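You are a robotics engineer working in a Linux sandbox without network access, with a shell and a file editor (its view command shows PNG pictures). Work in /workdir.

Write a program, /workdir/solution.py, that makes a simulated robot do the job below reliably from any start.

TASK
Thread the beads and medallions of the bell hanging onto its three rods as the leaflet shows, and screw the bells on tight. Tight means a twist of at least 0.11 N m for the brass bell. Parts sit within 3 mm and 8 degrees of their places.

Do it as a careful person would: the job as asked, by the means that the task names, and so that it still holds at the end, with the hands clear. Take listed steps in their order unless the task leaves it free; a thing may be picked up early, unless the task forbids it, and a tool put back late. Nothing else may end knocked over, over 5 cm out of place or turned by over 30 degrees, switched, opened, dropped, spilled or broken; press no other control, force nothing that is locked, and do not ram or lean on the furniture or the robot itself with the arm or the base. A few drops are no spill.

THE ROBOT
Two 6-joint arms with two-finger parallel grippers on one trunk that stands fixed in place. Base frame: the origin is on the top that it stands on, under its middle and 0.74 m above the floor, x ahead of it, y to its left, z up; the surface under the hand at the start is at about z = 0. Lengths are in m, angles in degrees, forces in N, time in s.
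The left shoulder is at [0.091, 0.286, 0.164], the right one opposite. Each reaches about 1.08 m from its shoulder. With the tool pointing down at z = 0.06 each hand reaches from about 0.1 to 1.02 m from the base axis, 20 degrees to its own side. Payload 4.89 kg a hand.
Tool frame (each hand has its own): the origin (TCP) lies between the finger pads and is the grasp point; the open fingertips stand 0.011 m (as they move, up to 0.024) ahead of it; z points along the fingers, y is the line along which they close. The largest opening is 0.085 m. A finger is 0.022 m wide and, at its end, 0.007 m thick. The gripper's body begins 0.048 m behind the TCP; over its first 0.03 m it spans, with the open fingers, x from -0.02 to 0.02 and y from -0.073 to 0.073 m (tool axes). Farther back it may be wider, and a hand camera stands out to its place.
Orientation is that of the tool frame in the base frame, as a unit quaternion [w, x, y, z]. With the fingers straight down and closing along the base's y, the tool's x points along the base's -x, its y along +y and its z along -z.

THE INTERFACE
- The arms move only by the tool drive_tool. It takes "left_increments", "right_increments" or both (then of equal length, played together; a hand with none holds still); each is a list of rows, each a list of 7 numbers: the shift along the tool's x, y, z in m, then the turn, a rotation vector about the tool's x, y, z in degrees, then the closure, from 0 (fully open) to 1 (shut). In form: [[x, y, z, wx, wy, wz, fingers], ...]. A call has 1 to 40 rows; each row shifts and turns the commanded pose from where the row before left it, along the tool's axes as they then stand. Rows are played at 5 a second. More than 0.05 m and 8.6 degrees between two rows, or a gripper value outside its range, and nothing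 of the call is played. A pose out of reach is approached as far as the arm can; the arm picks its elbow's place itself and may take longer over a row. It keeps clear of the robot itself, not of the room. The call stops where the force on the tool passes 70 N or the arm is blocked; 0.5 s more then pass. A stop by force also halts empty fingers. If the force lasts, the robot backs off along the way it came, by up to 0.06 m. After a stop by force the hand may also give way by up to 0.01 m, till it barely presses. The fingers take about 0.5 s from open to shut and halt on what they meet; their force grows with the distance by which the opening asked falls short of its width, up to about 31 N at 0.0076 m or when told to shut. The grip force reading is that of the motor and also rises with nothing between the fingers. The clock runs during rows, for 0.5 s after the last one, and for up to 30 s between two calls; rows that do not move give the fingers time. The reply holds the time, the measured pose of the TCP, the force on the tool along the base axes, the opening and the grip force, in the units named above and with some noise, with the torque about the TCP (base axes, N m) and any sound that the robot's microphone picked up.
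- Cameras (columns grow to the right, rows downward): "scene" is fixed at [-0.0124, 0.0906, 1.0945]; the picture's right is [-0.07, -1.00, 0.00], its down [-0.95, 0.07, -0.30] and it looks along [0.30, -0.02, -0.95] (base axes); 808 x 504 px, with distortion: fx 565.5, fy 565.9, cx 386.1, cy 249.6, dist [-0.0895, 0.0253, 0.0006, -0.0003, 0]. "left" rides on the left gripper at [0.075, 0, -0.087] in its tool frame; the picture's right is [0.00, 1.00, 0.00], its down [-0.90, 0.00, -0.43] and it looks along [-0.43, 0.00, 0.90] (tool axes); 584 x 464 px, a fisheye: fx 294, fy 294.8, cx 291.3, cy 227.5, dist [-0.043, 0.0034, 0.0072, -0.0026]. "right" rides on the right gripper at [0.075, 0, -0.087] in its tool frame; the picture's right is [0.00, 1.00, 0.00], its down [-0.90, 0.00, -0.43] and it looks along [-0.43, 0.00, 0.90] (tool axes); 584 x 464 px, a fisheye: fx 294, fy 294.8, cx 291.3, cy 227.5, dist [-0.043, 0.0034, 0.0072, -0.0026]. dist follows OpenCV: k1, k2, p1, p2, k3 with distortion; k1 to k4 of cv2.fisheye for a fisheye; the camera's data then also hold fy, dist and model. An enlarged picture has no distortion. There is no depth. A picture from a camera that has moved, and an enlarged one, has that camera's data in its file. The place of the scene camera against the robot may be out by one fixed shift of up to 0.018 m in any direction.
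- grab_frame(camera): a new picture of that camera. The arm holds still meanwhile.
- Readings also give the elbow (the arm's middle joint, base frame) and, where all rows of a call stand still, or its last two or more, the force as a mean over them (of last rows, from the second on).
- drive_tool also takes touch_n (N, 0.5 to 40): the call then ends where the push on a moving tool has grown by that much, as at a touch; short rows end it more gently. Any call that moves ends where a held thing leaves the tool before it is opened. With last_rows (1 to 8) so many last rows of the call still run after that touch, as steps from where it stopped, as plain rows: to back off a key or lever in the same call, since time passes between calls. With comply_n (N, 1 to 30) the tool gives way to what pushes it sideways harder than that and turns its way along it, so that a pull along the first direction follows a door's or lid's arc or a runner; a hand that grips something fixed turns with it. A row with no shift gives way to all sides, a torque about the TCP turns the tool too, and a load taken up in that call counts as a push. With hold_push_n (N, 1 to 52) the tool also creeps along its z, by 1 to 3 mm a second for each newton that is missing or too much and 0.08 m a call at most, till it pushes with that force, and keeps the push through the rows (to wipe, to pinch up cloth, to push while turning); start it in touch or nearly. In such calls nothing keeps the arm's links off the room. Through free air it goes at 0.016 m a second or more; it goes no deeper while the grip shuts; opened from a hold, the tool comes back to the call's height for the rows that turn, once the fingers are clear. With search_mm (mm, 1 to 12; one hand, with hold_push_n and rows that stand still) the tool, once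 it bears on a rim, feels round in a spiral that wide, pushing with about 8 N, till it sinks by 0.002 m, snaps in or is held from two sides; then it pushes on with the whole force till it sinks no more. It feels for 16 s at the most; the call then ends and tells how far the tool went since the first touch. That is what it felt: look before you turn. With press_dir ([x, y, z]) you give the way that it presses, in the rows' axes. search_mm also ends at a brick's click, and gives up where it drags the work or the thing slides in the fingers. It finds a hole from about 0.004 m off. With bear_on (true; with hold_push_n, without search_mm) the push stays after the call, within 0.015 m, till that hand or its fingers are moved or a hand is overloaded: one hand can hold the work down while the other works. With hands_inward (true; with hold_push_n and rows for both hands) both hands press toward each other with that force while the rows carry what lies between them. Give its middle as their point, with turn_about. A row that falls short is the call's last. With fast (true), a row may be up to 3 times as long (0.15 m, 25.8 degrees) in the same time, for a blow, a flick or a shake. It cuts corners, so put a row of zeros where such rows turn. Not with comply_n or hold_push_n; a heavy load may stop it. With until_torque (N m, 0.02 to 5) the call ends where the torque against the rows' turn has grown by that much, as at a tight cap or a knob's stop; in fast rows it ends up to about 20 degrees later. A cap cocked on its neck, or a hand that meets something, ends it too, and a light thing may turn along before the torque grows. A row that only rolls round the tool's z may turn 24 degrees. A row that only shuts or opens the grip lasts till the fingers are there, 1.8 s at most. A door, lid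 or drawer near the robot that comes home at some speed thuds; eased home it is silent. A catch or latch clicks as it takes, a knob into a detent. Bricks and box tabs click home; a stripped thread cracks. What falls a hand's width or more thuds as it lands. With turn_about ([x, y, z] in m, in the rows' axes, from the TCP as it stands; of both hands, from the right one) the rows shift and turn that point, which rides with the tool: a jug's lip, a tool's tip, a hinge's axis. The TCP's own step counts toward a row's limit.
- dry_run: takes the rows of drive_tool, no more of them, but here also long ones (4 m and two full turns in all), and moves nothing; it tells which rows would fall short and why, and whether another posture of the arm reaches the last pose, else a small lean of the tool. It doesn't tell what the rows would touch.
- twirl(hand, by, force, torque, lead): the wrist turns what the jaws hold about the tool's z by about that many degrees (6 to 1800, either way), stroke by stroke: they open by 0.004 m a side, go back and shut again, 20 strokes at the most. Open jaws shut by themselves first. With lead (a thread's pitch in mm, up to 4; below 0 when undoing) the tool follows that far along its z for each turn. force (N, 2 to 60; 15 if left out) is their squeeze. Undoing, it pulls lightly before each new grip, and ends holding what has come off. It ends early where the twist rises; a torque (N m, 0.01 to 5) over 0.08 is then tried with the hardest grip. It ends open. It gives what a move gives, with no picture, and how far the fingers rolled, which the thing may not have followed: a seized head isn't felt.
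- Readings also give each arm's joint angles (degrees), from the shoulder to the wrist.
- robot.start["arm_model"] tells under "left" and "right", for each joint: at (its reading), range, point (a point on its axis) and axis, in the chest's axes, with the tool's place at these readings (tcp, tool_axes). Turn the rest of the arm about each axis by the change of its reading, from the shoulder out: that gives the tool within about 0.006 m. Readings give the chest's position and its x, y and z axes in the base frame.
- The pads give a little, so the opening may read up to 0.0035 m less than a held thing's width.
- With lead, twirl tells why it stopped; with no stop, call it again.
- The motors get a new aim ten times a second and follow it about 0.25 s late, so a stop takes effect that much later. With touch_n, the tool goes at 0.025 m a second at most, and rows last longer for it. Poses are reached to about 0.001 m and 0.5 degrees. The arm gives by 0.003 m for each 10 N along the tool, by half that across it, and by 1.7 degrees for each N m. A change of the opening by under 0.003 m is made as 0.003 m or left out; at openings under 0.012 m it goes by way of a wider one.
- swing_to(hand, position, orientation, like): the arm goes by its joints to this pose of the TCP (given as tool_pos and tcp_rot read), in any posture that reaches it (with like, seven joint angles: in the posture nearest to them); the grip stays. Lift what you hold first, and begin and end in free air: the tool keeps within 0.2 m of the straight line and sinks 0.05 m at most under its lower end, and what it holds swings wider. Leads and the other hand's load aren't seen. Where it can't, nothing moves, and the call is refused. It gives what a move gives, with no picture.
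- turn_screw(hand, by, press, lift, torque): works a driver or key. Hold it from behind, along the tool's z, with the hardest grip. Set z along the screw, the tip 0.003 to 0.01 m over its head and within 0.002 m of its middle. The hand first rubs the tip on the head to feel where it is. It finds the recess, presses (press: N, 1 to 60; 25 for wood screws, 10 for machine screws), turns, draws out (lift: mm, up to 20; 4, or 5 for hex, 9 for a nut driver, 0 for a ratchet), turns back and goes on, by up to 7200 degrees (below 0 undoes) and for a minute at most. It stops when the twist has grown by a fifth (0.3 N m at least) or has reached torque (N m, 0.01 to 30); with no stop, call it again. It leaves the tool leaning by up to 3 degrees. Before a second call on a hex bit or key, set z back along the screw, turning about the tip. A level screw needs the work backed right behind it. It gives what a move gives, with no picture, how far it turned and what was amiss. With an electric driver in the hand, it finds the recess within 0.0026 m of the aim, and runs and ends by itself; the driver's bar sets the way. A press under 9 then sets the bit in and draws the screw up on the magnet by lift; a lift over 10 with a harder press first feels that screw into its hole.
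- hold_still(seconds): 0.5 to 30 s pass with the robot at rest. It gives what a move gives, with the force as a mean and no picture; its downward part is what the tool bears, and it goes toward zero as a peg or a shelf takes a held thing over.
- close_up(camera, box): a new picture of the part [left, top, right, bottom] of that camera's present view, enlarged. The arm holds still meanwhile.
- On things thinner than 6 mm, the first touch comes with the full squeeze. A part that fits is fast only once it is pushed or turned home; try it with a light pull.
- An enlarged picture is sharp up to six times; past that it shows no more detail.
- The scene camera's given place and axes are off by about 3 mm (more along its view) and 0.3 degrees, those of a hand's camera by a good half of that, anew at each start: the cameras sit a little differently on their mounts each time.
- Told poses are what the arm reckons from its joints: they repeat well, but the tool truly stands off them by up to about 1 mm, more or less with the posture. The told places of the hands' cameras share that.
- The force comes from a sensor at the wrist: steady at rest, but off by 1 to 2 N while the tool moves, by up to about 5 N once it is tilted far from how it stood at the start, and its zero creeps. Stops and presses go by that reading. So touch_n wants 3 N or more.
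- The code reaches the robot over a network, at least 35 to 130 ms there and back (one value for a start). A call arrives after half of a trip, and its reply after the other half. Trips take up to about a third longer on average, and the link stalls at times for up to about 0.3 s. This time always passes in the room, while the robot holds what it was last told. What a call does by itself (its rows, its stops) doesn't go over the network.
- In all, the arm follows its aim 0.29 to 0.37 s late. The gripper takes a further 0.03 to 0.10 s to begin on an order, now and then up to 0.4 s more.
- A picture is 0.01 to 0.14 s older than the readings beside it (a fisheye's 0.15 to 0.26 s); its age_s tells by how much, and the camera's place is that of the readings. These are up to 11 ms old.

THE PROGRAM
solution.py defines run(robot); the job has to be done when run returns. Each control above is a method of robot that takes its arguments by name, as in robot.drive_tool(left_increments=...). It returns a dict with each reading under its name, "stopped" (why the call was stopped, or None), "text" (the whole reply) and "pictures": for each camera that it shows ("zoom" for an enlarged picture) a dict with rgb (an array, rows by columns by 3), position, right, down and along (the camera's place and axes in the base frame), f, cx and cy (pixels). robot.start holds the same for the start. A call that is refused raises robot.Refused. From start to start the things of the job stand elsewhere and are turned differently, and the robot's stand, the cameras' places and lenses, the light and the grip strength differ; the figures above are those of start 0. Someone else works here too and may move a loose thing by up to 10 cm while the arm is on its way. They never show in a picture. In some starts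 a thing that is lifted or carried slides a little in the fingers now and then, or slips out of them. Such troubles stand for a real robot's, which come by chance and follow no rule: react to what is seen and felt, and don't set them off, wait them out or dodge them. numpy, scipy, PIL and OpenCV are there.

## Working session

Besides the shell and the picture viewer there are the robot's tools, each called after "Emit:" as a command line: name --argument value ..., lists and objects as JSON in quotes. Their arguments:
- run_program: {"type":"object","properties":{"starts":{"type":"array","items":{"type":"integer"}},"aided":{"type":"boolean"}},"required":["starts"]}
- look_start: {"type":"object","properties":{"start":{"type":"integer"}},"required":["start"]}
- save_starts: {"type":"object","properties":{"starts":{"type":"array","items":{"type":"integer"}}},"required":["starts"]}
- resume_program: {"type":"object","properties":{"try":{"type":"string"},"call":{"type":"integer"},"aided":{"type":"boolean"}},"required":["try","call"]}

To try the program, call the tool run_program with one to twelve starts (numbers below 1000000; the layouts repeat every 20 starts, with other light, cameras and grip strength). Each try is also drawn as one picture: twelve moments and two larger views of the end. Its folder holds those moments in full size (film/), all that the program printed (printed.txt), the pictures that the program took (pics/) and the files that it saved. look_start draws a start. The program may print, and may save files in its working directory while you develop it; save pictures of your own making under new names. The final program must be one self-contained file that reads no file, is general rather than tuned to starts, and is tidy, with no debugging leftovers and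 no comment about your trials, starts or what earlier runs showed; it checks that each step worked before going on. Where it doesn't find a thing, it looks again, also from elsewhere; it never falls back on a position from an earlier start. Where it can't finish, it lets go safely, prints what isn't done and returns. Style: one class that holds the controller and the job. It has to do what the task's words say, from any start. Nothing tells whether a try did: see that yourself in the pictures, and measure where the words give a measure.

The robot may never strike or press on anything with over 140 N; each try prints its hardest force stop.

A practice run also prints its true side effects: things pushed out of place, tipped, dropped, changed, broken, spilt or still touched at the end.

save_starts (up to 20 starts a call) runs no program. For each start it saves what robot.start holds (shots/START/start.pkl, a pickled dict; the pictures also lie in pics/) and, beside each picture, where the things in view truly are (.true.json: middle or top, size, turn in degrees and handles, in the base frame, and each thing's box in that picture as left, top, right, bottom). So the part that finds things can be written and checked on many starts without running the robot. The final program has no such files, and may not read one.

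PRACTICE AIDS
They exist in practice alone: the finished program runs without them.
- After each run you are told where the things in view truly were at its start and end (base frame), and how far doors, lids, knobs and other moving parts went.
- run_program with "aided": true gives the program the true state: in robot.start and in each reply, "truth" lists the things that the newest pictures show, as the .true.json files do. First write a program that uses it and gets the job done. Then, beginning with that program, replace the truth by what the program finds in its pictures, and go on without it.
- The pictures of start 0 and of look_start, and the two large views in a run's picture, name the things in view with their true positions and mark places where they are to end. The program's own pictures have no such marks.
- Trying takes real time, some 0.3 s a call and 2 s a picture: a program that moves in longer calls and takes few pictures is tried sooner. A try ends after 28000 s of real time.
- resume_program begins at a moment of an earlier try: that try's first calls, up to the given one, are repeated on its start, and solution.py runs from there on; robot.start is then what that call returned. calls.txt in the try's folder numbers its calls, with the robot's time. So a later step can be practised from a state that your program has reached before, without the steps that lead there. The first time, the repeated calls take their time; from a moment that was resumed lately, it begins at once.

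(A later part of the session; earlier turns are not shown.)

```bash
cd /workdir; python3 -c "
import cv2, numpy as np
ims=[cv2.resize(cv2.imread(f'shots/{i}/pics/000_scene.png'),(560,350),interpolation=cv2.INTER_AREA) for i in range(8,20)]
for i,im in enumerate(ims): cv2.putText(im,str(8+i),(10,30),0,1,(0,0,255),2)
cv2.imwrite(f'w/m2.png',np.vstack([np.hstack(ims[k*3:k*3+3]) for k in range(4)]))
"
python3 -c "
import json,pickle
for i in range(20):
    T={}
    for c in ['scene','left','right']:
        for x in json.load(open(f'/workdir/shots/{i}/pics/000_{c}.true.json'))['things']:
            T[(x['name'],tuple(x['centre']))]=x
    d=pickle.load(open(f'/workdir/shots/{i}/start.pkl','rb'))
    print(i, ' | '.join(f\"{x['name'].split()[-2]} {x['name'].split()[-1]} {x['centre'][:2]} {x['yaw']}\" for x in T.values() if x['name'] in ('hanger bar','bead tray','bell tray','bell hanging leaflet')), d['left_tcp_rot'], d['right_tcp_rot'])
    p=d['pictures']
    print('     ', [(c,p[c]['rgb'].shape[:2],p[c]['f'],p[c]['model']) for c in p])
"
```

```text
0 hanger bar [0.295, -0.08] -90.0 | hanging leaflet [0.55, -0.34] -91.0 | bead tray [0.316, 0.204] -90.0 [0.0, 0.0, 1.0, 0.0] [0.001, 0.001, 1.0, 0.0]
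      [('scene', (504, 808), 565.5, 'radial'), ('right', (464, 584), 294.0, 'fisheye'), ('left', (464, 584), 294.0, 'fisheye')]
1 bead tray [0.302, 0.094] -87.0 [0.0, 0.0, 1.0, 0.0] [0.0, 0.0, 1.0, 0.0]
      [('scene', (504, 808), 384.2, 'radial'), ('right', (464, 584), 294.0, 'fisheye'), ('left', (464, 584), 294.0, 'fisheye')]
2 hanging leaflet [0.535, -0.346] -83.0 | hanger bar [0.245, -0.08] -90.0 [-0.001, 0.0, 1.0, -0.001] [0.0, 0.0, 1.0, 0.0]
      [('scene', (504, 808), 531.9, 'radial'), ('right', (464, 584), 294.0, 'fisheye'), ('left', (464, 584), 294.0, 'fisheye')]
3 hanging leaflet [0.515, -0.445] -93.0 | hanger bar [0.245, -0.13] -90.0 | bell tray [0.26, -0.4] -90.0 [0.0, 0.0, 1.0, 0.0] [0.001, -0.001, 1.0, -0.001]
      [('scene', (504, 808), 373.0, 'radial'), ('right', (464, 584), 294.0, 'fisheye'), ('left', (464, 584), 294.0, 'fisheye')]
4 hanging leaflet [0.569, -0.444] -94.0 [-0.001, -0.001, 1.0, 0.0] [-0.001, 0.0, 1.0, 0.0]
      [('scene', (504, 808), 536.2, 'radial'), ('right', (464, 584), 294.0, 'fisheye'), ('left', (464, 584), 294.0, 'fisheye')]
5 hanging leaflet [0.598, -0.356] -94.0 | hanger bar [0.295, -0.08] -90.0 | bead tray [0.316, 0.198] -95.0 [-0.001, 0.0, 1.0, -0.002] [0.0, 0.0, 1.0, 0.0]
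      [('scene', (504, 808), 596.0, 'radial'), ('right', (464, 584), 294.0, 'fisheye'), ('left', (464, 584), 294.0, 'fisheye')]
6 hanger bar [0.245, -0.03] -90.0 | bead tray [0.253, 0.248] -87.0 | hanging leaflet [0.532, -0.325] -90.0 [0.0, 0.001, 1.0, 0.0] [0.0, -0.001, 1.0, 0.0]
      [('scene', (504, 808), 365.9, 'radial'), ('right', (464, 584), 294.0, 'fisheye'), ('left', (464, 584), 294.0, 'fisheye')]
7 hanging leaflet [0.542, -0.429] -90.0 | bell tray [0.31, -0.405] -102.0 | hanger bar [0.295, -0.13] -90.0 [0.0, -0.001, 1.0, -0.001] [0.0, 0.0, 1.0, -0.001]
      [('scene', (504, 808), 362.8, 'radial'), ('right', (464, 584), 294.0, 'fisheye'), ('left', (464, 584), 294.0, 'fisheye')]
8 hanging leaflet [0.582, -0.303] -91.0 | bead tray [0.315, 0.178] -83.0 | hanger bar [0.295, -0.08] -90.0 [0.0, 0.0, 1.0, 0.0] [0.0, 0.0, 1.0, 0.0]
      [('scene', (504, 808), 470.9, 'radial'), ('right', (464, 584), 294.0, 'fisheye'), ('left', (464, 584), 294.0, 'fisheye')]
9 hanging leaflet [0.595, -0.36] -97.0 | hanger bar [0.295, -0.08] -90.0 | bell tray [0.317, -0.342] -88.0 [0.0, -0.001, 1.0, 0.0] [0.0, -0.001, 1.0, 0.001]
      [('scene', (504, 808), 652.5, 'radial'), ('right', (464, 584), 294.0, 'fisheye'), ('left', (464, 584), 294.0, 'fisheye')]
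10 hanging leaflet [0.566, -0.272] -84.0 | bead tray [0.302, 0.251] -86.0 | bell tray [0.305, -0.307] -98.0 [-0.001, 0.0, 1.0, 0.0] [0.0, 0.0, 1.0, 0.0]
      [('scene', (504, 808), 556.4, 'radial'), ('right', (464, 584), 294.0, 'fisheye'), ('left', (464, 584), 294.0, 'fisheye')]
11 hanging leaflet [0.578, -0.396] -102.0 | hanger bar [0.295, -0.08] -90.0 | bead tray [0.305, 0.201] -89.0 [0.0, 0.0, 1.0, 0.0] [0.0, 0.0, 1.0, 0.0]
      [('scene', (504, 808), 532.6, 'radial'), ('right', (464, 584), 294.0, 'fisheye'), ('left', (464, 584), 294.0, 'fisheye')]
12 hanging leaflet [0.58, -0.311] -100.0 | hanger bar [0.295, -0.08] -90.0 | bead tray [0.308, 0.204] -92.0 [0.0, 0.0, 1.0, 0.0] [0.0, 0.0, 1.0, 0.0]
      [('scene', (504, 808), 615.6, 'radial'), ('right', (464, 584), 294.0, 'fisheye'), ('left', (464, 584), 294.0, 'fisheye')]
13 hanging leaflet [0.582, -0.315] -88.0 | hanger bar [0.295, -0.08] -90.0 [0.0, -0.001, 1.0, 0.0] [0.0, 0.001, 1.0, 0.001]
      [('scene', (504, 808), 539.3, 'radial'), ('right', (464, 584), 294.0, 'fisheye'), ('left', (464, 584), 294.0, 'fisheye')]
14 hanging leaflet [0.553, -0.41] -94.0 | hanger bar [0.295, -0.08] -90.0 | bell tray [0.31, -0.344] -87.0 [0.0, -0.001, 1.0, 0.0] [0.0, 0.0, 1.0, 0.0]
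      [('scene', (504, 808), 618.4, 'radial'), ('right', (464, 584), 294.0, 'fisheye'), ('left', (464, 584), 294.0, 'fisheye')]
15 hanging leaflet [0.545, -0.366] -87.0 | hanger bar [0.295, -0.08] -90.0 | bell tray [0.313, -0.36] -94.0 [0.0, 0.0, 1.0, 0.0] [0.0, 0.0, 1.0, 0.0]
      [('scene', (504, 808), 354.0, 'radial'), ('right', (464, 584), 294.0, 'fisheye'), ('left', (464, 584), 294.0, 'fisheye')]
16 hanging leaflet [0.519, -0.355] -81.0 | hanger bar [0.245, -0.08] -90.0 [0.0, 0.0, 1.0, 0.0] [0.0, 0.0, 1.0, 0.0]
      [('scene', (504, 808), 413.4, 'radial'), ('right', (464, 584), 294.0, 'fisheye'), ('left', (464, 584), 294.0, 'fisheye')]
17 hanging leaflet [0.57, -0.403] -84.0 | hanger bar [0.295, -0.08] -90.0 | bead tray [0.309, 0.183] -84.0 [0.0, 0.001, 1.0, 0.0] [0.0, 0.0, 1.0, 0.0]
      [('scene', (504, 808), 572.6, 'radial'), ('right', (464, 584), 294.0, 'fisheye'), ('left', (464, 584), 294.0, 'fisheye')]
18 hanging leaflet [0.558, -0.309] -77.0 | hanger bar [0.295, -0.08] -90.0 | bell tray [0.31, -0.35] -90.0 [0.0, 0.0, 1.0, 0.0] [0.0, -0.001, 1.0, 0.0]
      [('scene', (504, 808), 652.5, 'radial'), ('right', (464, 584), 294.0, 'fisheye'), ('left', (464, 584), 294.0, 'fisheye')]
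19 hanger bar [0.295, -0.03] -90.0 | hanging leaflet [0.575, -0.291] -82.0 [0.0, 0.0, 1.0, 0.0] [0.0, -0.001, 1.0, 0.0]
      [('scene', (504, 808), 610.4, 'radial'), ('right', (464, 584), 294.0, 'fisheye'), ('left', (464, 584), 294.0, 'fisheye')]
```

View /workdir/w/m2.png

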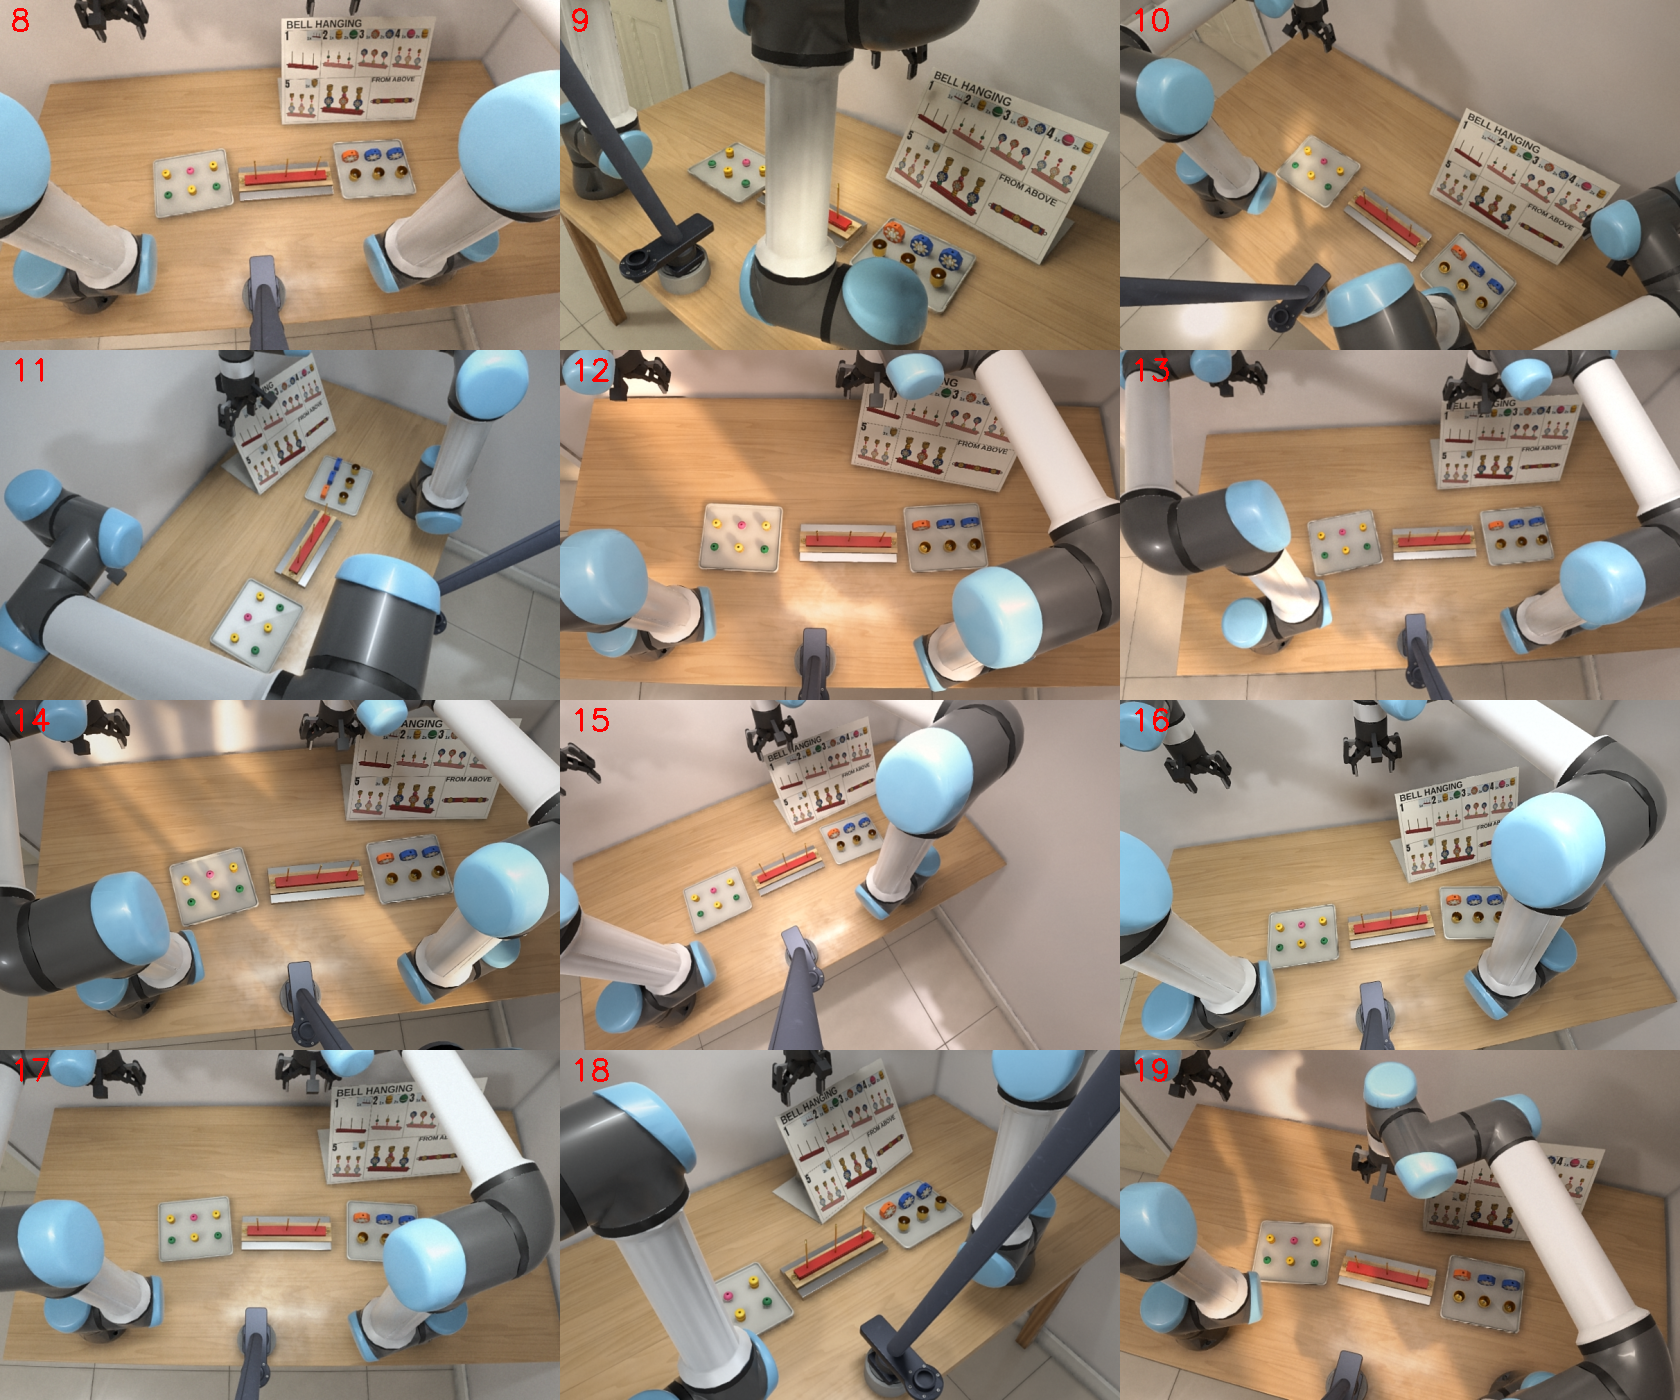

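```bash
cd /workdir; cat > w/base.py <<'EOF'
import numpy as np, cv2, json, pickle
from scipy.spatial.transform import Rotation as Rot

def down(yaw=0.0, pitch=0.0):
    """tool pointing down; yaw about base z; pitch about tool y"""
    R0 = np.array([[-1,0,0],[0,1,0],[0,0,-1.0]])
    return Rot.from_euler('z', yaw, degrees=True).as_matrix() @ R0 @ Rot.from_euler('y', pitch, degrees=True).as_matrix()

def qmat(q):
    return Rot.from_quat([q[1],q[2],q[3],q[0]]).as_matrix()

class Ctl:
    def __init__(s, robot):
        s.r = robot; s.last = robot.start; s.grip = {'left':0.0,'right':0.0}; s.n=0
    def pose(s,h):
        return np.array(s.last[h+'_tool_pos']), qmat(s.last[h+'_tcp_rot'])
    def rows(s,h,p,R,step=0.04,ang=8.0,grip=None,tail=0):
        p0,R0 = s.pose(h)
        if R is None: R=R0
        rv = Rot.from_matrix(R0.T@R).as_rotvec()
        n = int(max(1,np.ceil(np.linalg.norm(np.array(p)-p0)/step),np.ceil(np.degrees(np.linalg.norm(rv))/ang)))
        g = s.grip[h] if grip is None else grip
        s.grip[h]=g
        out=[];Rc=R0
        for i in range(n):
            d = Rc.T@((np.array(p)-p0)/n)
            out.append([*map(float,d),*map(float,np.degrees(rv)/n),g])
            Rc = Rc@Rot.from_rotvec(rv/n).as_matrix()
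        return out+[[0,0,0,0,0,0,g]]*tail
    def go(s,h,p,R=None,step=0.04,ang=8.0,grip=None,tail=0,**kw):
        rows=s.rows(h,p,R,step,ang,grip,tail)
        for i in range(0,len(rows),40):
            s.last = s.r.drive_tool(**{h+'_increments':rows[i:i+40]},**kw)
        print('go',h,np.round(p,4),'->',s.last[h+'_tool_pos'],s.last[h+'_tcp_rot'],s.last['stopped'],'t',s.last['clock'],'J',s.last[h+'_joint angles'], list(s.last['pictures']) if 'pictures' in s.last else None)
        return s.last
    def shot(s,cam,name,box=None):
        rep = s.r.grab_frame(camera=cam) if box is None else s.r.close_up(camera=cam,box=box)
        pic = rep['pictures']['zoom' if box else cam]
        pickle.dump((pic,{k:v for k,v in rep.items() if k!='pictures'}),open(name+'.pkl','wb'))
        cv2.imwrite(name+'.png',pic['rgb'][:,:,::-1])
        return pic
EOF
cat w/base.py > solution.py; cat >> solution.py <<'EOF'

def run(robot):
    c=Ctl(robot)
    c.go('right',[0.30,-0.15,0.36],down(0))
    print(c.last['text'])
    c.go('right',[0.33,-0.34,0.22],down(0,-25))
    c.shot('right','leaf')
    c.shot('right','leafz',[100,50,484,350])
    c.go('right',[0.28,-0.34,0.12],down(0))
    c.shot('right','tray')
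    c.go('right',[0.28,-0.34,0.22],down(0))
    c.go('right',[0.295,-0.08,0.22],down(0))
    c.shot('right','bar')
    c.shot('scene','sc',[450,30,700,200])
    print(c.last['text'])
EOF
```

```text
(no output)
```

Emit:
run_program --starts '[0]' --aided true

```text
start 0: the program ran to its end; ended at 9 s after 10 calls; force stops 0; side effects: none; picture: runs/002_start0/film.png
truly, at the start (base frame, m): green round bead middle [0.285, 0.27, 0.015], turned -90.0 degrees; blue mirror medallion middle [0.341, -0.34, 0.027], turned -95.0 degrees; yellow barrel bead middle [0.347, 0.27, 0.018], turned -90.0 degrees; yellow barrel bead middle [0.285, 0.204, 0.018], turned -90.0 degrees; orange mirror medallion middle [0.346, -0.274, 0.027], turned -95.0 degrees; pink round bead middle [0.347, 0.204, 0.015], turned -90.0 degrees; green round bead middle [0.285, 0.138, 0.015], turned -90.0 degrees; blue mirror medallion middle [0.335, -0.405, 0.027], turned -95.0 degrees; yellow barrel bead middle [0.347, 0.138, 0.018], turned -90.0 degrees; brass bell middle [0.284, -0.269, 0.024], turned -95.0 degrees; brass bell middle [0.279, -0.335, 0.024], turned -95.0 degrees; brass bell middle [0.273, -0.4, 0.024], turned -95.0 degrees; hanger bar middle [0.295, -0.08, 0.076], turned -90.0 degrees; bell hanging leaflet middle [0.55, -0.34, 0.133], turned -91.0 degrees; bead bar holder middle [0.295, -0.08, 0.014], turned -90.0 degrees; bead tray middle [0.316, 0.204, 0.007], turned -90.0 degrees
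truly, at the end (base frame, m): green round bead middle [0.285, 0.27, 0.015], turned -90.0 degrees; blue mirror medallion middle [0.341, -0.34, 0.027], turned -95.0 degrees; yellow barrel bead middle [0.347, 0.27, 0.018], turned -90.0 degrees; yellow barrel bead middle [0.285, 0.204, 0.018], turned -90.0 degrees; orange mirror medallion middle [0.346, -0.274, 0.027], turned -95.0 degrees; pink round bead middle [0.347, 0.204, 0.015], turned -90.0 degrees; green round bead middle [0.285, 0.138, 0.015], turned -90.0 degrees; blue mirror medallion middle [0.335, -0.405, 0.027], turned -95.0 degrees; yellow barrel bead middle [0.347, 0.138, 0.018], turned -90.0 degrees; brass bell middle [0.284, -0.269, 0.024], turned -95.0 degrees; brass bell middle [0.279, -0.335, 0.024], turned -95.0 degrees; brass bell middle [0.273, -0.4, 0.024], turned -95.0 degrees; hanger bar middle [0.295, -0.08, 0.076], turned -90.0 degrees; bead bar holder middle [0.295, -0.08, 0.014], turned -90.0 degrees; bell tray middle [0.31, -0.337, 0.007], turned -95.0 degrees; bead tray middle [0.316, 0.204, 0.007], turned -90.0 degrees
go right [ 0.3  -0.15  0.36] -> [0.2994, -0.1506, 0.3602] [0.002, 0.002, 1.0, 0.0] None t 1.7 J [26.6, -21.5, 0.0, 105.3, 84.0, 90.1, 26.8] []
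clock: 1.7
left_tool_pos: [0.5784, 0.4033, 0.2886]
left_tcp_rot: [0.0, 0.0, 1.0, 0.0]
left_ft_force: [-0.2, 0.0, 0.1]
left_torque: [0.0, -0.02, 0.0]
left_finger_gap: 0.0853
left_finger_force: 0.1
left_joint angles: [-13.1, 1.8, 0.0, 96.7, 98.5, 90.0, -13.1]
left_elbow: [0.0749, 0.416, 0.5891]
right_tool_pos: [0.2994, -0.1506, 0.3602]
right_tcp_rot: [0.002, 0.002, 1.0, 0.0]
right_ft_force: [0.3, 0.1, 0.2]
right_torque: [-0.02, 0.03, 0.01]
right_finger_gap: 0.0853
right_finger_force: 0.0
right_joint angles: [26.6, -21.5, 0.0, 105.3, 84.0, 90.1, 26.8]
right_elbow: [-0.082, -0.4841, 0.559]
right joints allow a turn about the tool's z of: [140.0, -200.0]
chest position: [-0.0, 0.0001, 0.1639]
chest axes: [[1.0, -0.0001, 0.0], [0.0001, 1.0, 0.0], [0.0, 0.0, 1.0]]
go right [ 0.33 -0.34  0.22] -> [0.3304, -0.3394, 0.2199] [0.213, -0.002, 0.977, 0.0] None t 3.6 J [-20.3, -56.1, 0.0, 146.2, 113.4, 81.6, -18.8] []
go right [ 0.28 -0.34  0.12] -> [0.2795, -0.3404, 0.1202] [0.003, -0.002, 1.0, 0.001] None t 5.2 J [-15.4, -42.0, 0.0, 149.6, 107.9, 89.8, -15.6] []
go right [ 0.28 -0.34  0.22] -> [0.2806, -0.3394, 0.2203] [0.0, 0.003, 1.0, 0.001] None t 6.5 J [-14.9, -44.7, 0.0, 135.2, 90.4, 89.9, -14.6] []
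go right [ 0.295 -0.08   0.22 ] -> [0.2944, -0.0795, 0.2186] [-0.003, -0.002, 1.0, -0.003] None t 8.8 J [36.6, -10.8, 0.0, 118.6, 107.3, 90.1, 36.5] []
clock: 8.8
left_tool_pos: [0.5784, 0.4035, 0.2886]
left_tcp_rot: [0.0, 0.0, 1.0, 0.0]
left_ft_force: [0.0, 0.2, 0.0]
left_torque: [-0.02, 0.01, 0.01]
left_finger_gap: 0.0853
left_finger_force: 0.1
left_joint angles: [-13.1, 1.8, 0.0, 96.7, 98.5, 90.0, -13.1]
left_elbow: [0.0749, 0.4159, 0.5888]
right_tool_pos: [0.2944, -0.0795, 0.2186]
right_tcp_rot: [-0.003, -0.002, 1.0, -0.003]
right_ft_force: [0.5, -0.4, -0.2]
right_torque: [0.07, 0.08, 0.02]
right_finger_gap: 0.0853
right_finger_force: 0.0
right_joint angles: [36.6, -10.8, 0.0, 118.6, 107.3, 90.1, 36.5]
right_elbow: [-0.008, -0.462, 0.5809]
right joints allow a turn about the tool's z of: [130.0, -210.0]
chest position: [-0.0, 0.0001, 0.1639]
chest axes: [[1.0, 0.0001, 0.0], [-0.0001, 1.0, 0.0], [0.0, 0.0, 1.0]]
```

```bash
cd /workdir; ls -R runs/002_start0; cat runs/002_start0/calls.txt | cut -c1-200; ls
```

```text
runs/002_start0:
bar.pkl
bar.png
calls.txt
film
film.png
leaf.pkl
leaf.png
leafz.pkl
leafz.png
pics
printed.txt
sc.pkl
sc.png
solution.py
tray.pkl
tray.png

runs/002_start0/film:
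00_0s.png
01_0s.png
02_0s.png
03_5s.png
04_5s.png
05_5s.png
06_5s.png
07_5s.png
08_5s.png
09_9s.png
10_9s.png
11_9s.png

runs/002_start0/pics:
000_left.json
000_left.png
000_right.json
000_right.png
000_scene.json
000_scene.png
003_right.json
003_right.png
004_zoom.json
004_zoom.png
007_right.json
007_right.png
010_right.json
010_right.png
011_zoom.json
011_zoom.png
1 1.7 s drive_tool
2 3.6 s drive_tool
3 3.6 s grab_frame
4 3.7 s close_up
5 5.2 s drive_tool
6 5.2 s grab_frame
7 6.5 s drive_tool
8 8.8 s drive_tool
9 8.8 s grab_frame
10 8.9 s close_up
pics
runs
shots
solution.py
start0
w
```

View /workdir/runs/002_start0/film.png

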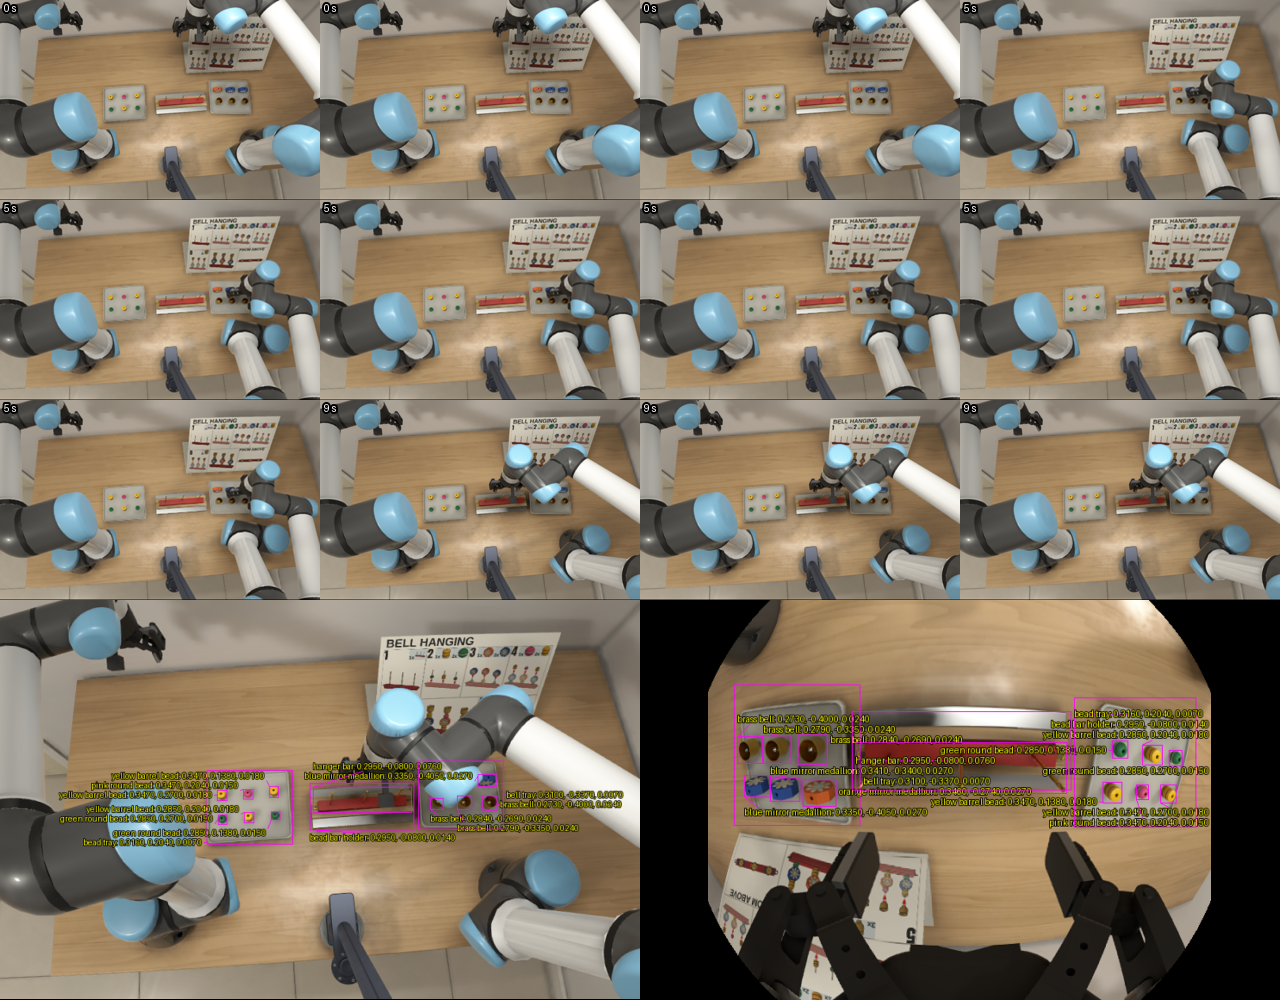

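```bash
cd /workdir/runs/002_start0; python3 -c "
import cv2,numpy as np
for n in ['leaf','leafz','tray','bar','sc']: print(n,cv2.imread(n+'.png').shape)
a=[cv2.imread(n+'.png') for n in ['leaf','tray','bar']]
cv2.imwrite('/workdir/w/a.png',np.hstack(a))
"; cat pics/004_zoom.json; cat pics/011_zoom.json
```

```text
leaf (464, 584, 3)
leafz (584, 584, 3)
tray (464, 584, 3)
bar (464, 584, 3)
sc (507, 808, 3)
{"position": [0.2255, -0.3398, 0.2681], "right": [-0.0025, 1.0, -0.0016], "down": [0.6411, 0.0029, 0.7675], "along": [0.7675, 0.0009, -0.6411], "f": 304.7, "cx": 290.2, "cy": 343.5, "age_s": 0.211}{"position": [-0.0124, 0.0906, 1.0945], "right": [-0.0741, -0.9972, 0.0], "down": [-0.9501, 0.0706, -0.3039], "along": [0.3031, -0.0225, -0.9527], "f": 1601.7, "cx": -149.5, "cy": 647.3, "age_s": 0.087}
```

View /workdir/w/a.png

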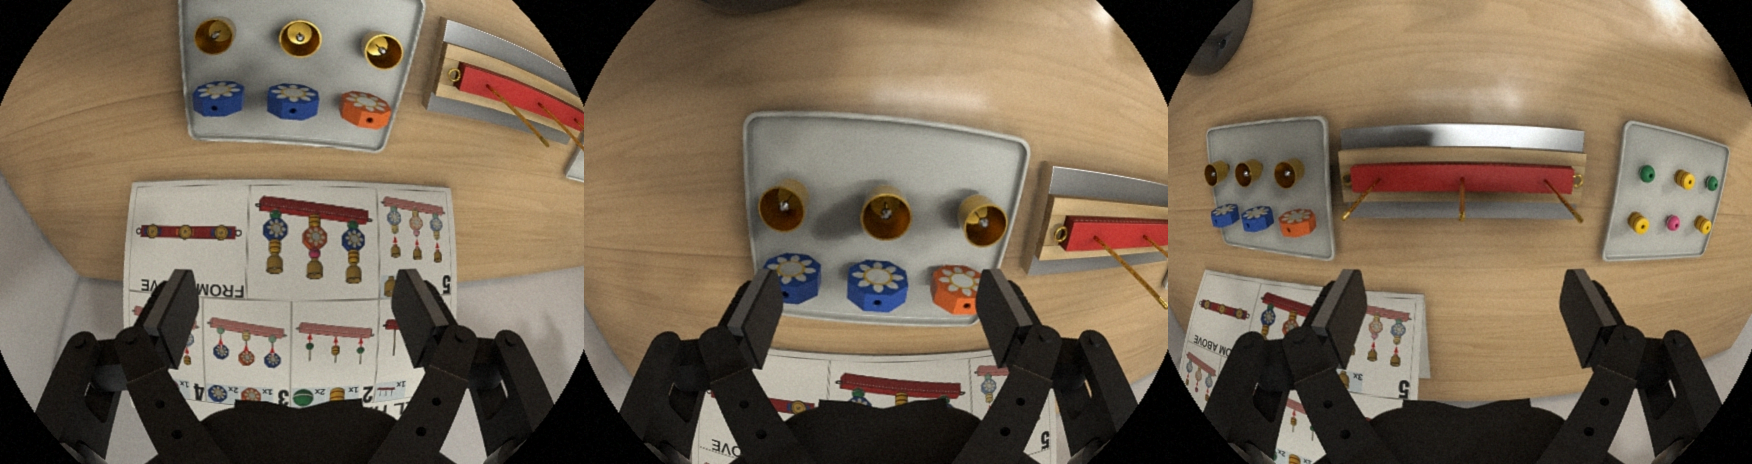

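View /workdir/runs/002_start0/leafz.png

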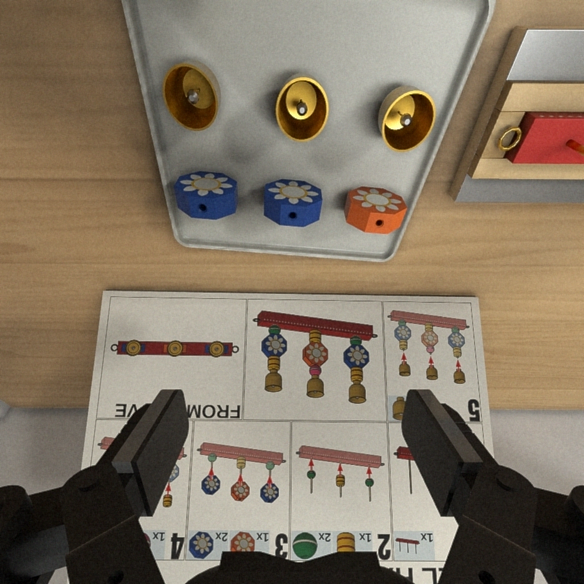

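```bash
cd /workdir; cat w/base.py > solution.py; cat >> solution.py <<'EOF'

def run(robot):
    c=Ctl(robot)
    T={}
    for t in robot.start['truth']: T.setdefault(t['name'],[]).append(t)
    print(robot.start['truth'][0])
    L=np.array(T['bell hanging leaflet'][0]['centre']); B=np.array(T['hanger bar'][0]['centre'])
    c.go('right',[0.30,-0.15,0.36],down(0))
    c.go('right',[L[0]-0.2,L[1],0.33],down(0,-15))
    c.shot('right','leaf')
    c.shot('right','leafz',[130,60,454,290])
    c.go('right',[0.3,L[1],0.3],down(0))
    b=sorted(T['brass bell'],key=lambda t:t['centre'][1])[1]['centre']
    c.go('right',[b[0]+0.02,b[1],0.11],down(0))
    c.shot('right','tray')
    c.shot('right','trayz',[230,120,350,290])
    c.go('right',[b[0],b[1],0.25],down(0))
    c.go('right',[B[0],B[1],0.25],down(0))
    c.go('right',[B[0],B[1],0.17],down(0))
    c.shot('right','bar')
    c.shot('right','barz',[250,140,334,280])
    c.go('right',[B[0]+0.03,B[1],0.19],down(0,-30))
    c.shot('right','bar2')
    c.shot('right','bar2z',[150,20,434,280])
    c.go('right',[B[0],B[1],0.25],down(0))
    c.go('right',[0.25,-0.5,0.3],down(0))
    b=T['pink round bead'][0]['centre']
    c.go('left',[b[0]-0.02,b[1],0.25],down(0))
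    c.go('left',[b[0]-0.02,b[1],0.09],down(0))
    c.shot('left','beads')
    c.shot('left','beadsz',[130,60,454,290])
    box=T['bell hanging leaflet'][0]['box']
    c.shot('scene','sc',box)
EOF
```

```text
(no output)
```

Emit:
run_program --starts '[0,8,17]' --aided true

```text
start 0: the program crashed; ended at 22 s after 22 calls; force stops 0; side effects: none; picture: runs/003_start0/film.png
truly, at the start (base frame, m): green round bead middle [0.285, 0.27, 0.015], turned -90.0 degrees; blue mirror medallion middle [0.341, -0.34, 0.027], turned -95.0 degrees; yellow barrel bead middle [0.347, 0.27, 0.018], turned -90.0 degrees; yellow barrel bead middle [0.285, 0.204, 0.018], turned -90.0 degrees; orange mirror medallion middle [0.346, -0.274, 0.027], turned -95.0 degrees; pink round bead middle [0.347, 0.204, 0.015], turned -90.0 degrees; green round bead middle [0.285, 0.138, 0.015], turned -90.0 degrees; blue mirror medallion middle [0.335, -0.405, 0.027], turned -95.0 degrees; yellow barrel bead middle [0.347, 0.138, 0.018], turned -90.0 degrees; brass bell middle [0.284, -0.269, 0.024], turned -95.0 degrees; brass bell middle [0.279, -0.335, 0.024], turned -95.0 degrees; brass bell middle [0.273, -0.4, 0.024], turned -95.0 degrees; hanger bar middle [0.295, -0.08, 0.076], turned -90.0 degrees; bell hanging leaflet middle [0.55, -0.34, 0.133], turned -91.0 degrees; bead bar holder middle [0.295, -0.08, 0.014], turned -90.0 degrees; bead tray middle [0.316, 0.204, 0.007], turned -90.0 degrees
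truly, at the end (base frame, m): green round bead middle [0.285, 0.27, 0.015], turned -90.0 degrees; blue mirror medallion middle [0.341, -0.34, 0.027], turned -95.0 degrees; yellow barrel bead middle [0.347, 0.27, 0.018], turned -90.0 degrees; yellow barrel bead middle [0.285, 0.204, 0.018], turned -90.0 degrees; orange mirror medallion middle [0.346, -0.274, 0.027], turned -95.0 degrees; pink round bead middle [0.347, 0.204, 0.015], turned -90.0 degrees; green round bead middle [0.285, 0.138, 0.015], turned -90.0 degrees; blue mirror medallion middle [0.335, -0.405, 0.027], turned -95.0 degrees; yellow barrel bead middle [0.347, 0.138, 0.018], turned -90.0 degrees; brass bell middle [0.284, -0.269, 0.024], turned -95.0 degrees; brass bell middle [0.279, -0.335, 0.024], turned -95.0 degrees; brass bell middle [0.273, -0.4, 0.024], turned -95.0 degrees; bead tray middle [0.316, 0.204, 0.007], turned -90.0 degrees; hanger bar middle [0.295, -0.08, 0.076], turned -90.0 degrees; bead bar holder middle [0.295, -0.08, 0.014], turned -90.0 degrees; bell tray middle [0.31, -0.337, 0.007], turned -95.0 degrees
{'name': 'green round bead', 'centre': [0.285, 0.27, 0.015], 'size': [0.023, 0.021, 0.02], 'yaw': -90.0, 'tilt': 0, 'foot_top_z': [0.005, 0.025]}
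go right [ 0.3  -0.15  0.36] -> [0.2994, -0.1506, 0.3602] [0.002, 0.002, 1.0, 0.0] None t 1.7 J [26.6, -21.5, 0.0, 105.3, 84.0, 90.1, 26.8] []
go right [ 0.35 -0.34  0.33] -> [0.3509, -0.3393, 0.3299] [0.128, -0.002, 0.992, -0.002] None t 3.5 J [-13.9, -41.5, 0.0, 123.1, 96.0, 86.7, -13.6] []
go right [ 0.3  -0.34  0.3 ] -> [0.2997, -0.3397, 0.3007] [0.003, 0.0, 1.0, 0.002] None t 4.9 J [-13.8, -40.4, 0.0, 122.4, 82.2, 89.7, -13.9] []
go right [ 0.299 -0.335  0.11 ] -> [0.2978, -0.3351, 0.1092] [-0.005, 0.0, 1.0, -0.001] None t 6.6 J [-12.1, -34.3, 0.0, 148.8, 113.9, 90.3, -12.1] []
go right [ 0.279 -0.335  0.25 ] -> [0.2782, -0.3353, 0.2504] [0.002, 0.0, 1.0, 0.002] None t 8.2 J [-14.0, -45.0, 0.0, 131.0, 86.1, 89.7, -14.1] []
go right [ 0.295 -0.08   0.25 ] -> [0.2952, -0.0793, 0.2496] [0.002, 0.0, 1.0, -0.002] None t 10.3 J [36.7, -12.3, 0.0, 115.2, 103.0, 90.3, 36.7] []
go right [ 0.295 -0.08   0.17 ] -> [0.2946, -0.0807, 0.1698] [-0.003, 0.0, 1.0, 0.001] None t 11.4 J [36.2, -8.3, 0.0, 124.4, 115.9, 89.7, 36.3] []
go right [ 0.325 -0.08   0.19 ] -> [0.3252, -0.0794, 0.19] [0.261, 0.001, 0.965, 0.0] None t 13.0 J [45.9, -9.7, 0.0, 134.0, 146.4, 111.2, 41.8] []
go right [ 0.295 -0.08   0.25 ] -> [0.2948, -0.0807, 0.2505] [0.001, -0.002, 1.0, -0.001] None t 14.6 J [36.5, -12.5, 0.0, 115.2, 102.8, 90.2, 36.3] []
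go right [ 0.25 -0.5   0.3 ] -> [0.2494, -0.4997, 0.2997] [-0.001, -0.002, 1.0, 0.003] None t 17.5 J [-63.6, -49.3, 0.0, 124.4, 74.8, 89.9, -63.8] []
go left [0.327 0.204 0.25 ] -> [0.3265, 0.2032, 0.2501] [0.001, 0.0, 1.0, 0.001] None t 20.0 J [16.3, -23.7, 0.0, 122.7, 99.0, 90.2, 16.3] []
go left [0.327 0.204 0.09 ] -> [0.3273, 0.2038, 0.09] [-0.001, 0.0, 1.0, 0.0] None t 21.6 J [16.0, -11.8, 0.0, 141.0, 129.1, 90.0, 16.0] []
Traceback (most recent call last):
  File "solution.py", line 73, in run
    box=T['bell hanging leaflet'][0]['box']
        ~~~~~~~~~~~~~~~~~~~~~~~~~~~~^^^^^^^
KeyError: 'box'

start 8: the program crashed; ended at 24 s after 22 calls; force stops 0; side effects: none; picture: runs/003_start8/film.png
truly, at the start (base frame, m): green round bead middle [0.276, 0.239, 0.015], turned -83.0 degrees; blue mirror medallion middle [0.35, -0.336, 0.027], turned -90.0 degrees; yellow barrel bead middle [0.338, 0.247, 0.018], turned -83.0 degrees; yellow barrel bead middle [0.284, 0.174, 0.018], turned -83.0 degrees; orange mirror medallion middle [0.35, -0.27, 0.027], turned -90.0 degrees; pink round bead middle [0.345, 0.181, 0.015], turned -83.0 degrees; green round bead middle [0.292, 0.108, 0.015], turned -83.0 degrees; blue mirror medallion middle [0.35, -0.402, 0.027], turned -90.0 degrees; yellow barrel bead middle [0.353, 0.116, 0.018], turned -83.0 degrees; brass bell middle [0.288, -0.27, 0.024], turned -90.0 degrees; brass bell middle [0.288, -0.336, 0.024], turned -90.0 degrees; brass bell middle [0.288, -0.402, 0.024], turned -90.0 degrees; bell hanging leaflet middle [0.582, -0.303, 0.133], turned -91.0 degrees; bead tray middle [0.315, 0.178, 0.007], turned -83.0 degrees; hanger bar middle [0.295, -0.08, 0.076], turned -90.0 degrees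; bead bar holder middle [0.295, -0.08, 0.014], turned -90.0 degrees
truly, at the end (base frame, m): green round bead middle [0.276, 0.239, 0.015], turned -83.0 degrees; blue mirror medallion middle [0.35, -0.336, 0.027], turned -90.0 degrees; yellow barrel bead middle [0.338, 0.247, 0.018], turned -83.0 degrees; yellow barrel bead middle [0.284, 0.174, 0.018], turned -83.0 degrees; orange mirror medallion middle [0.35, -0.27, 0.027], turned -90.0 degrees; pink round bead middle [0.345, 0.181, 0.015], turned -83.0 degrees; green round bead middle [0.292, 0.108, 0.015], turned -83.0 degrees; blue mirror medallion middle [0.35, -0.402, 0.027], turned -90.0 degrees; yellow barrel bead middle [0.353, 0.116, 0.018], turned -83.0 degrees; brass bell middle [0.288, -0.336, 0.024], turned -90.0 degrees; brass bell middle [0.288, -0.402, 0.024], turned -90.0 degrees; bead tray middle [0.315, 0.178, 0.007], turned -83.0 degrees; hanger bar middle [0.295, -0.08, 0.076], turned -90.0 degrees; bead bar holder middle [0.295, -0.08, 0.014], turned -90.0 degrees; bell tray middle [0.319, -0.336, 0.007], turned -90.0 degrees; bell hanging leaflet middle [0.582, -0.303, 0.133], turned -91.0 degrees
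{'name': 'green round bead', 'centre': [0.276, 0.239, 0.015], 'size': [0.023, 0.021, 0.02], 'yaw': -83.0, 'tilt': 0, 'foot_top_z': [0.005, 0.025]}
go right [ 0.3  -0.15  0.36] -> [0.3, -0.1505, 0.36] [0.001, 0.0, 1.0, 0.0] None t 2.1 J [26.6, -21.4, 0.0, 105.2, 83.9, 90.0, 26.6] []
go right [ 0.382 -0.303  0.33 ] -> [0.3816, -0.303, 0.3302] [0.129, -0.002, 0.992, 0.001] None t 3.8 J [-3.9, -33.9, 0.0, 120.7, 101.6, 88.8, -4.0] []
go right [ 0.3   -0.303  0.3  ] -> [0.3001, -0.3027, 0.2996] [0.003, 0.003, 1.0, 0.001] None t 5.3 J [-4.1, -37.8, 0.0, 121.7, 84.3, 89.9, -3.8] []
go right [ 0.308 -0.336  0.11 ] -> [0.3075, -0.3363, 0.1102] [-0.002, -0.002, 1.0, -0.003] None t 7.0 J [-11.8, -32.3, 0.0, 148.1, 115.6, 90.4, -12.0] []
go right [ 0.288 -0.336  0.25 ] -> [0.288, -0.3362, 0.2502] [-0.001, 0.002, 1.0, 0.001] None t 8.7 J [-13.5, -42.8, 0.0, 130.4, 87.4, 89.9, -13.1] []
go right [ 0.295 -0.08   0.25 ] -> [0.2957, -0.081, 0.2495] [-0.001, -0.002, 1.0, 0.001] None t 11.7 J [36.2, -12.4, 0.0, 115.3, 102.8, 89.9, 36.0] []
go right [ 0.295 -0.08   0.17 ] -> [0.2944, -0.0799, 0.1703] [0.003, 0.003, 1.0, -0.001] None t 13.7 J [36.7, -8.4, 0.0, 124.4, 116.3, 90.3, 37.0] []
go right [ 0.325 -0.08   0.19 ] -> [0.3253, -0.0797, 0.1896] [0.257, -0.001, 0.966, 0.001] None t 15.4 J [45.6, -9.9, 0.0, 134.1, 146.2, 110.6, 41.4] []
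go right [ 0.295 -0.08   0.25 ] -> [0.2945, -0.0793, 0.2501] [0.0, 0.001, 1.0, 0.001] None t 17.1 J [36.5, -12.4, 0.0, 115.2, 102.9, 89.9, 36.6] []
go right [ 0.25 -0.5   0.3 ] -> [0.2515, -0.5001, 0.301] [0.002, -0.003, 1.0, 0.002] None t 20.0 J [-63.3, -49.1, 0.0, 124.2, 75.0, 89.7, -63.8] []
go left [0.325 0.181 0.25 ] -> [0.3243, 0.1813, 0.2495] [0.002, 0.0, 1.0, 0.001] None t 22.1 J [20.1, -21.6, 0.0, 121.5, 100.1, 90.1, 20.1] []
go left [0.325 0.181 0.09 ] -> [0.3248, 0.1801, 0.0902] [-0.001, 0.0, 1.0, 0.0] None t 23.6 J [20.1, -9.4, 0.0, 139.2, 129.7, 90.0, 20.2] []
Traceback (most recent call last):
  File "solution.py", line 73, in run
    box=T['bell hanging leaflet'][0]['box']
        ~~~~~~~~~~~~~~~~~~~~~~~~~~~~^^^^^^^
KeyError: 'box'

start 17: the program crashed; ended at 24 s after 22 calls; force stops 0; side effects: none; picture: runs/003_start17/film.png
truly, at the start (base frame, m): green round bead middle [0.271, 0.245, 0.015], turned -84.0 degrees; blue mirror medallion middle [0.333, -0.362, 0.027], turned -93.0 degrees; yellow barrel bead middle [0.333, 0.252, 0.018], turned -84.0 degrees; yellow barrel bead middle [0.278, 0.18, 0.018], turned -84.0 degrees; orange mirror medallion middle [0.337, -0.296, 0.027], turned -93.0 degrees; pink round bead middle [0.34, 0.186, 0.015], turned -84.0 degrees; green round bead middle [0.286, 0.114, 0.015], turned -84.0 degrees; blue mirror medallion middle [0.329, -0.428, 0.027], turned -93.0 degrees; yellow barrel bead middle [0.347, 0.121, 0.018], turned -84.0 degrees; brass bell middle [0.275, -0.292, 0.024], turned -93.0 degrees; brass bell middle [0.271, -0.358, 0.024], turned -93.0 degrees; brass bell middle [0.267, -0.424, 0.024], turned -93.0 degrees; bell hanging leaflet middle [0.57, -0.403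, 0.133], turned -84.0 degrees; hanger bar middle [0.295, -0.08, 0.076], turned -90.0 degrees; bead bar holder middle [0.295, -0.08, 0.014], turned -90.0 degrees; bead tray middle [0.309, 0.183, 0.007], turned -84.0 degrees
truly, at the end (base frame, m): green round bead middle [0.271, 0.245, 0.015], turned -84.0 degrees; blue mirror medallion middle [0.333, -0.362, 0.027], turned -93.0 degrees; yellow barrel bead middle [0.333, 0.252, 0.018], turned -84.0 degrees; yellow barrel bead middle [0.278, 0.18, 0.018], turned -84.0 degrees; orange mirror medallion middle [0.337, -0.296, 0.027], turned -93.0 degrees; pink round bead middle [0.34, 0.186, 0.015], turned -84.0 degrees; green round bead middle [0.286, 0.114, 0.015], turned -84.0 degrees; blue mirror medallion middle [0.329, -0.428, 0.027], turned -93.0 degrees; yellow barrel bead middle [0.347, 0.121, 0.018], turned -84.0 degrees; brass bell middle [0.275, -0.292, 0.024], turned -93.0 degrees; brass bell middle [0.271, -0.358, 0.024], turned -93.0 degrees; brass bell middle [0.267, -0.424, 0.024], turned -93.0 degrees; bead tray middle [0.309, 0.183, 0.007], turned -84.0 degrees; hanger bar middle [0.295, -0.08, 0.076], turned -90.0 degrees; bead bar holder middle [0.295, -0.08, 0.014], turned -90.0 degrees; bell tray middle [0.302, -0.36, 0.007], turned -93.0 degrees
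{'name': 'green round bead', 'centre': [0.271, 0.245, 0.015], 'size': [0.023, 0.021, 0.02], 'yaw': -84.0, 'tilt': 0, 'foot_top_z': [0.005, 0.025]}
go right [ 0.3  -0.15  0.36] -> [0.299, -0.1508, 0.3595] [0.002, 0.0, 1.0, 0.0] None t 2.1 J [26.6, -21.6, 0.0, 105.4, 84.0, 90.1, 26.6] []
go right [ 0.37  -0.403  0.33 ] -> [0.3707, -0.4023, 0.3304] [0.125, -0.003, 0.992, 0.001] None t 4.2 J [-28.4, -40.1, 0.0, 122.2, 94.8, 83.1, -27.9] []
go right [ 0.3   -0.403  0.3  ] -> [0.3, -0.4024, 0.2992] [0.006, 0.003, 1.0, -0.001] None t 5.7 J [-30.0, -43.1, 0.0, 123.4, 81.0, 89.8, -29.6] []
go right [ 0.291 -0.358  0.11 ] -> [0.2901, -0.3584, 0.1099] [-0.002, -0.001, 1.0, -0.001] None t 7.4 J [-19.0, -39.0, 0.0, 150.2, 111.1, 90.2, -19.2] []
go right [ 0.271 -0.358  0.25 ] -> [0.271, -0.3579, 0.2503] [0.001, -0.001, 1.0, -0.001] None t 9.3 J [-21.0, -47.9, 0.0, 131.6, 83.8, 90.1, -21.2] []
go right [ 0.295 -0.08   0.25 ] -> [0.2964, -0.0799, 0.2508] [-0.003, 0.004, 1.0, 0.002] None t 11.6 J [36.1, -12.3, 0.0, 115.0, 102.5, 89.6, 36.5] []
go right [ 0.295 -0.08   0.17 ] -> [0.2955, -0.08, 0.1708] [0.001, -0.002, 1.0, 0.002] None t 12.9 J [36.3, -8.4, 0.0, 124.4, 116.2, 89.9, 36.0] []
go right [ 0.325 -0.08   0.19 ] -> [0.3247, -0.0803, 0.1896] [0.258, -0.002, 0.966, -0.001] None t 15.0 J [45.8, -9.9, 0.0, 134.1, 146.1, 111.0, 41.4] []
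go right [ 0.295 -0.08   0.25 ] -> [0.2945, -0.0791, 0.2501] [0.001, 0.001, 1.0, 0.001] None t 16.8 J [36.6, -12.4, 0.0, 115.3, 103.0, 90.0, 36.7] []
go right [ 0.25 -0.5   0.3 ] -> [0.2495, -0.5005, 0.3005] [0.002, 0.001, 1.0, 0.003] None t 19.8 J [-64.0, -49.3, 0.0, 124.2, 74.7, 89.7, -64.0] []
go left [0.32  0.186 0.25 ] -> [0.3197, 0.1857, 0.2501] [0.0, 0.001, 1.0, 0.001] None t 22.2 J [19.6, -22.6, 0.0, 122.0, 99.4, 90.1, 19.5] []
go left [0.32  0.186 0.09 ] -> [0.32, 0.1853, 0.0906] [-0.001, 0.001, 1.0, 0.001] None t 24.0 J [19.6, -10.7, 0.0, 140.1, 129.2, 90.0, 19.5] []
Traceback (most recent call last):
  File "solution.py", line 73, in run
    box=T['bell hanging leaflet'][0]['box']
        ~~~~~~~~~~~~~~~~~~~~~~~~~~~~^^^^^^^
KeyError: 'box'
```

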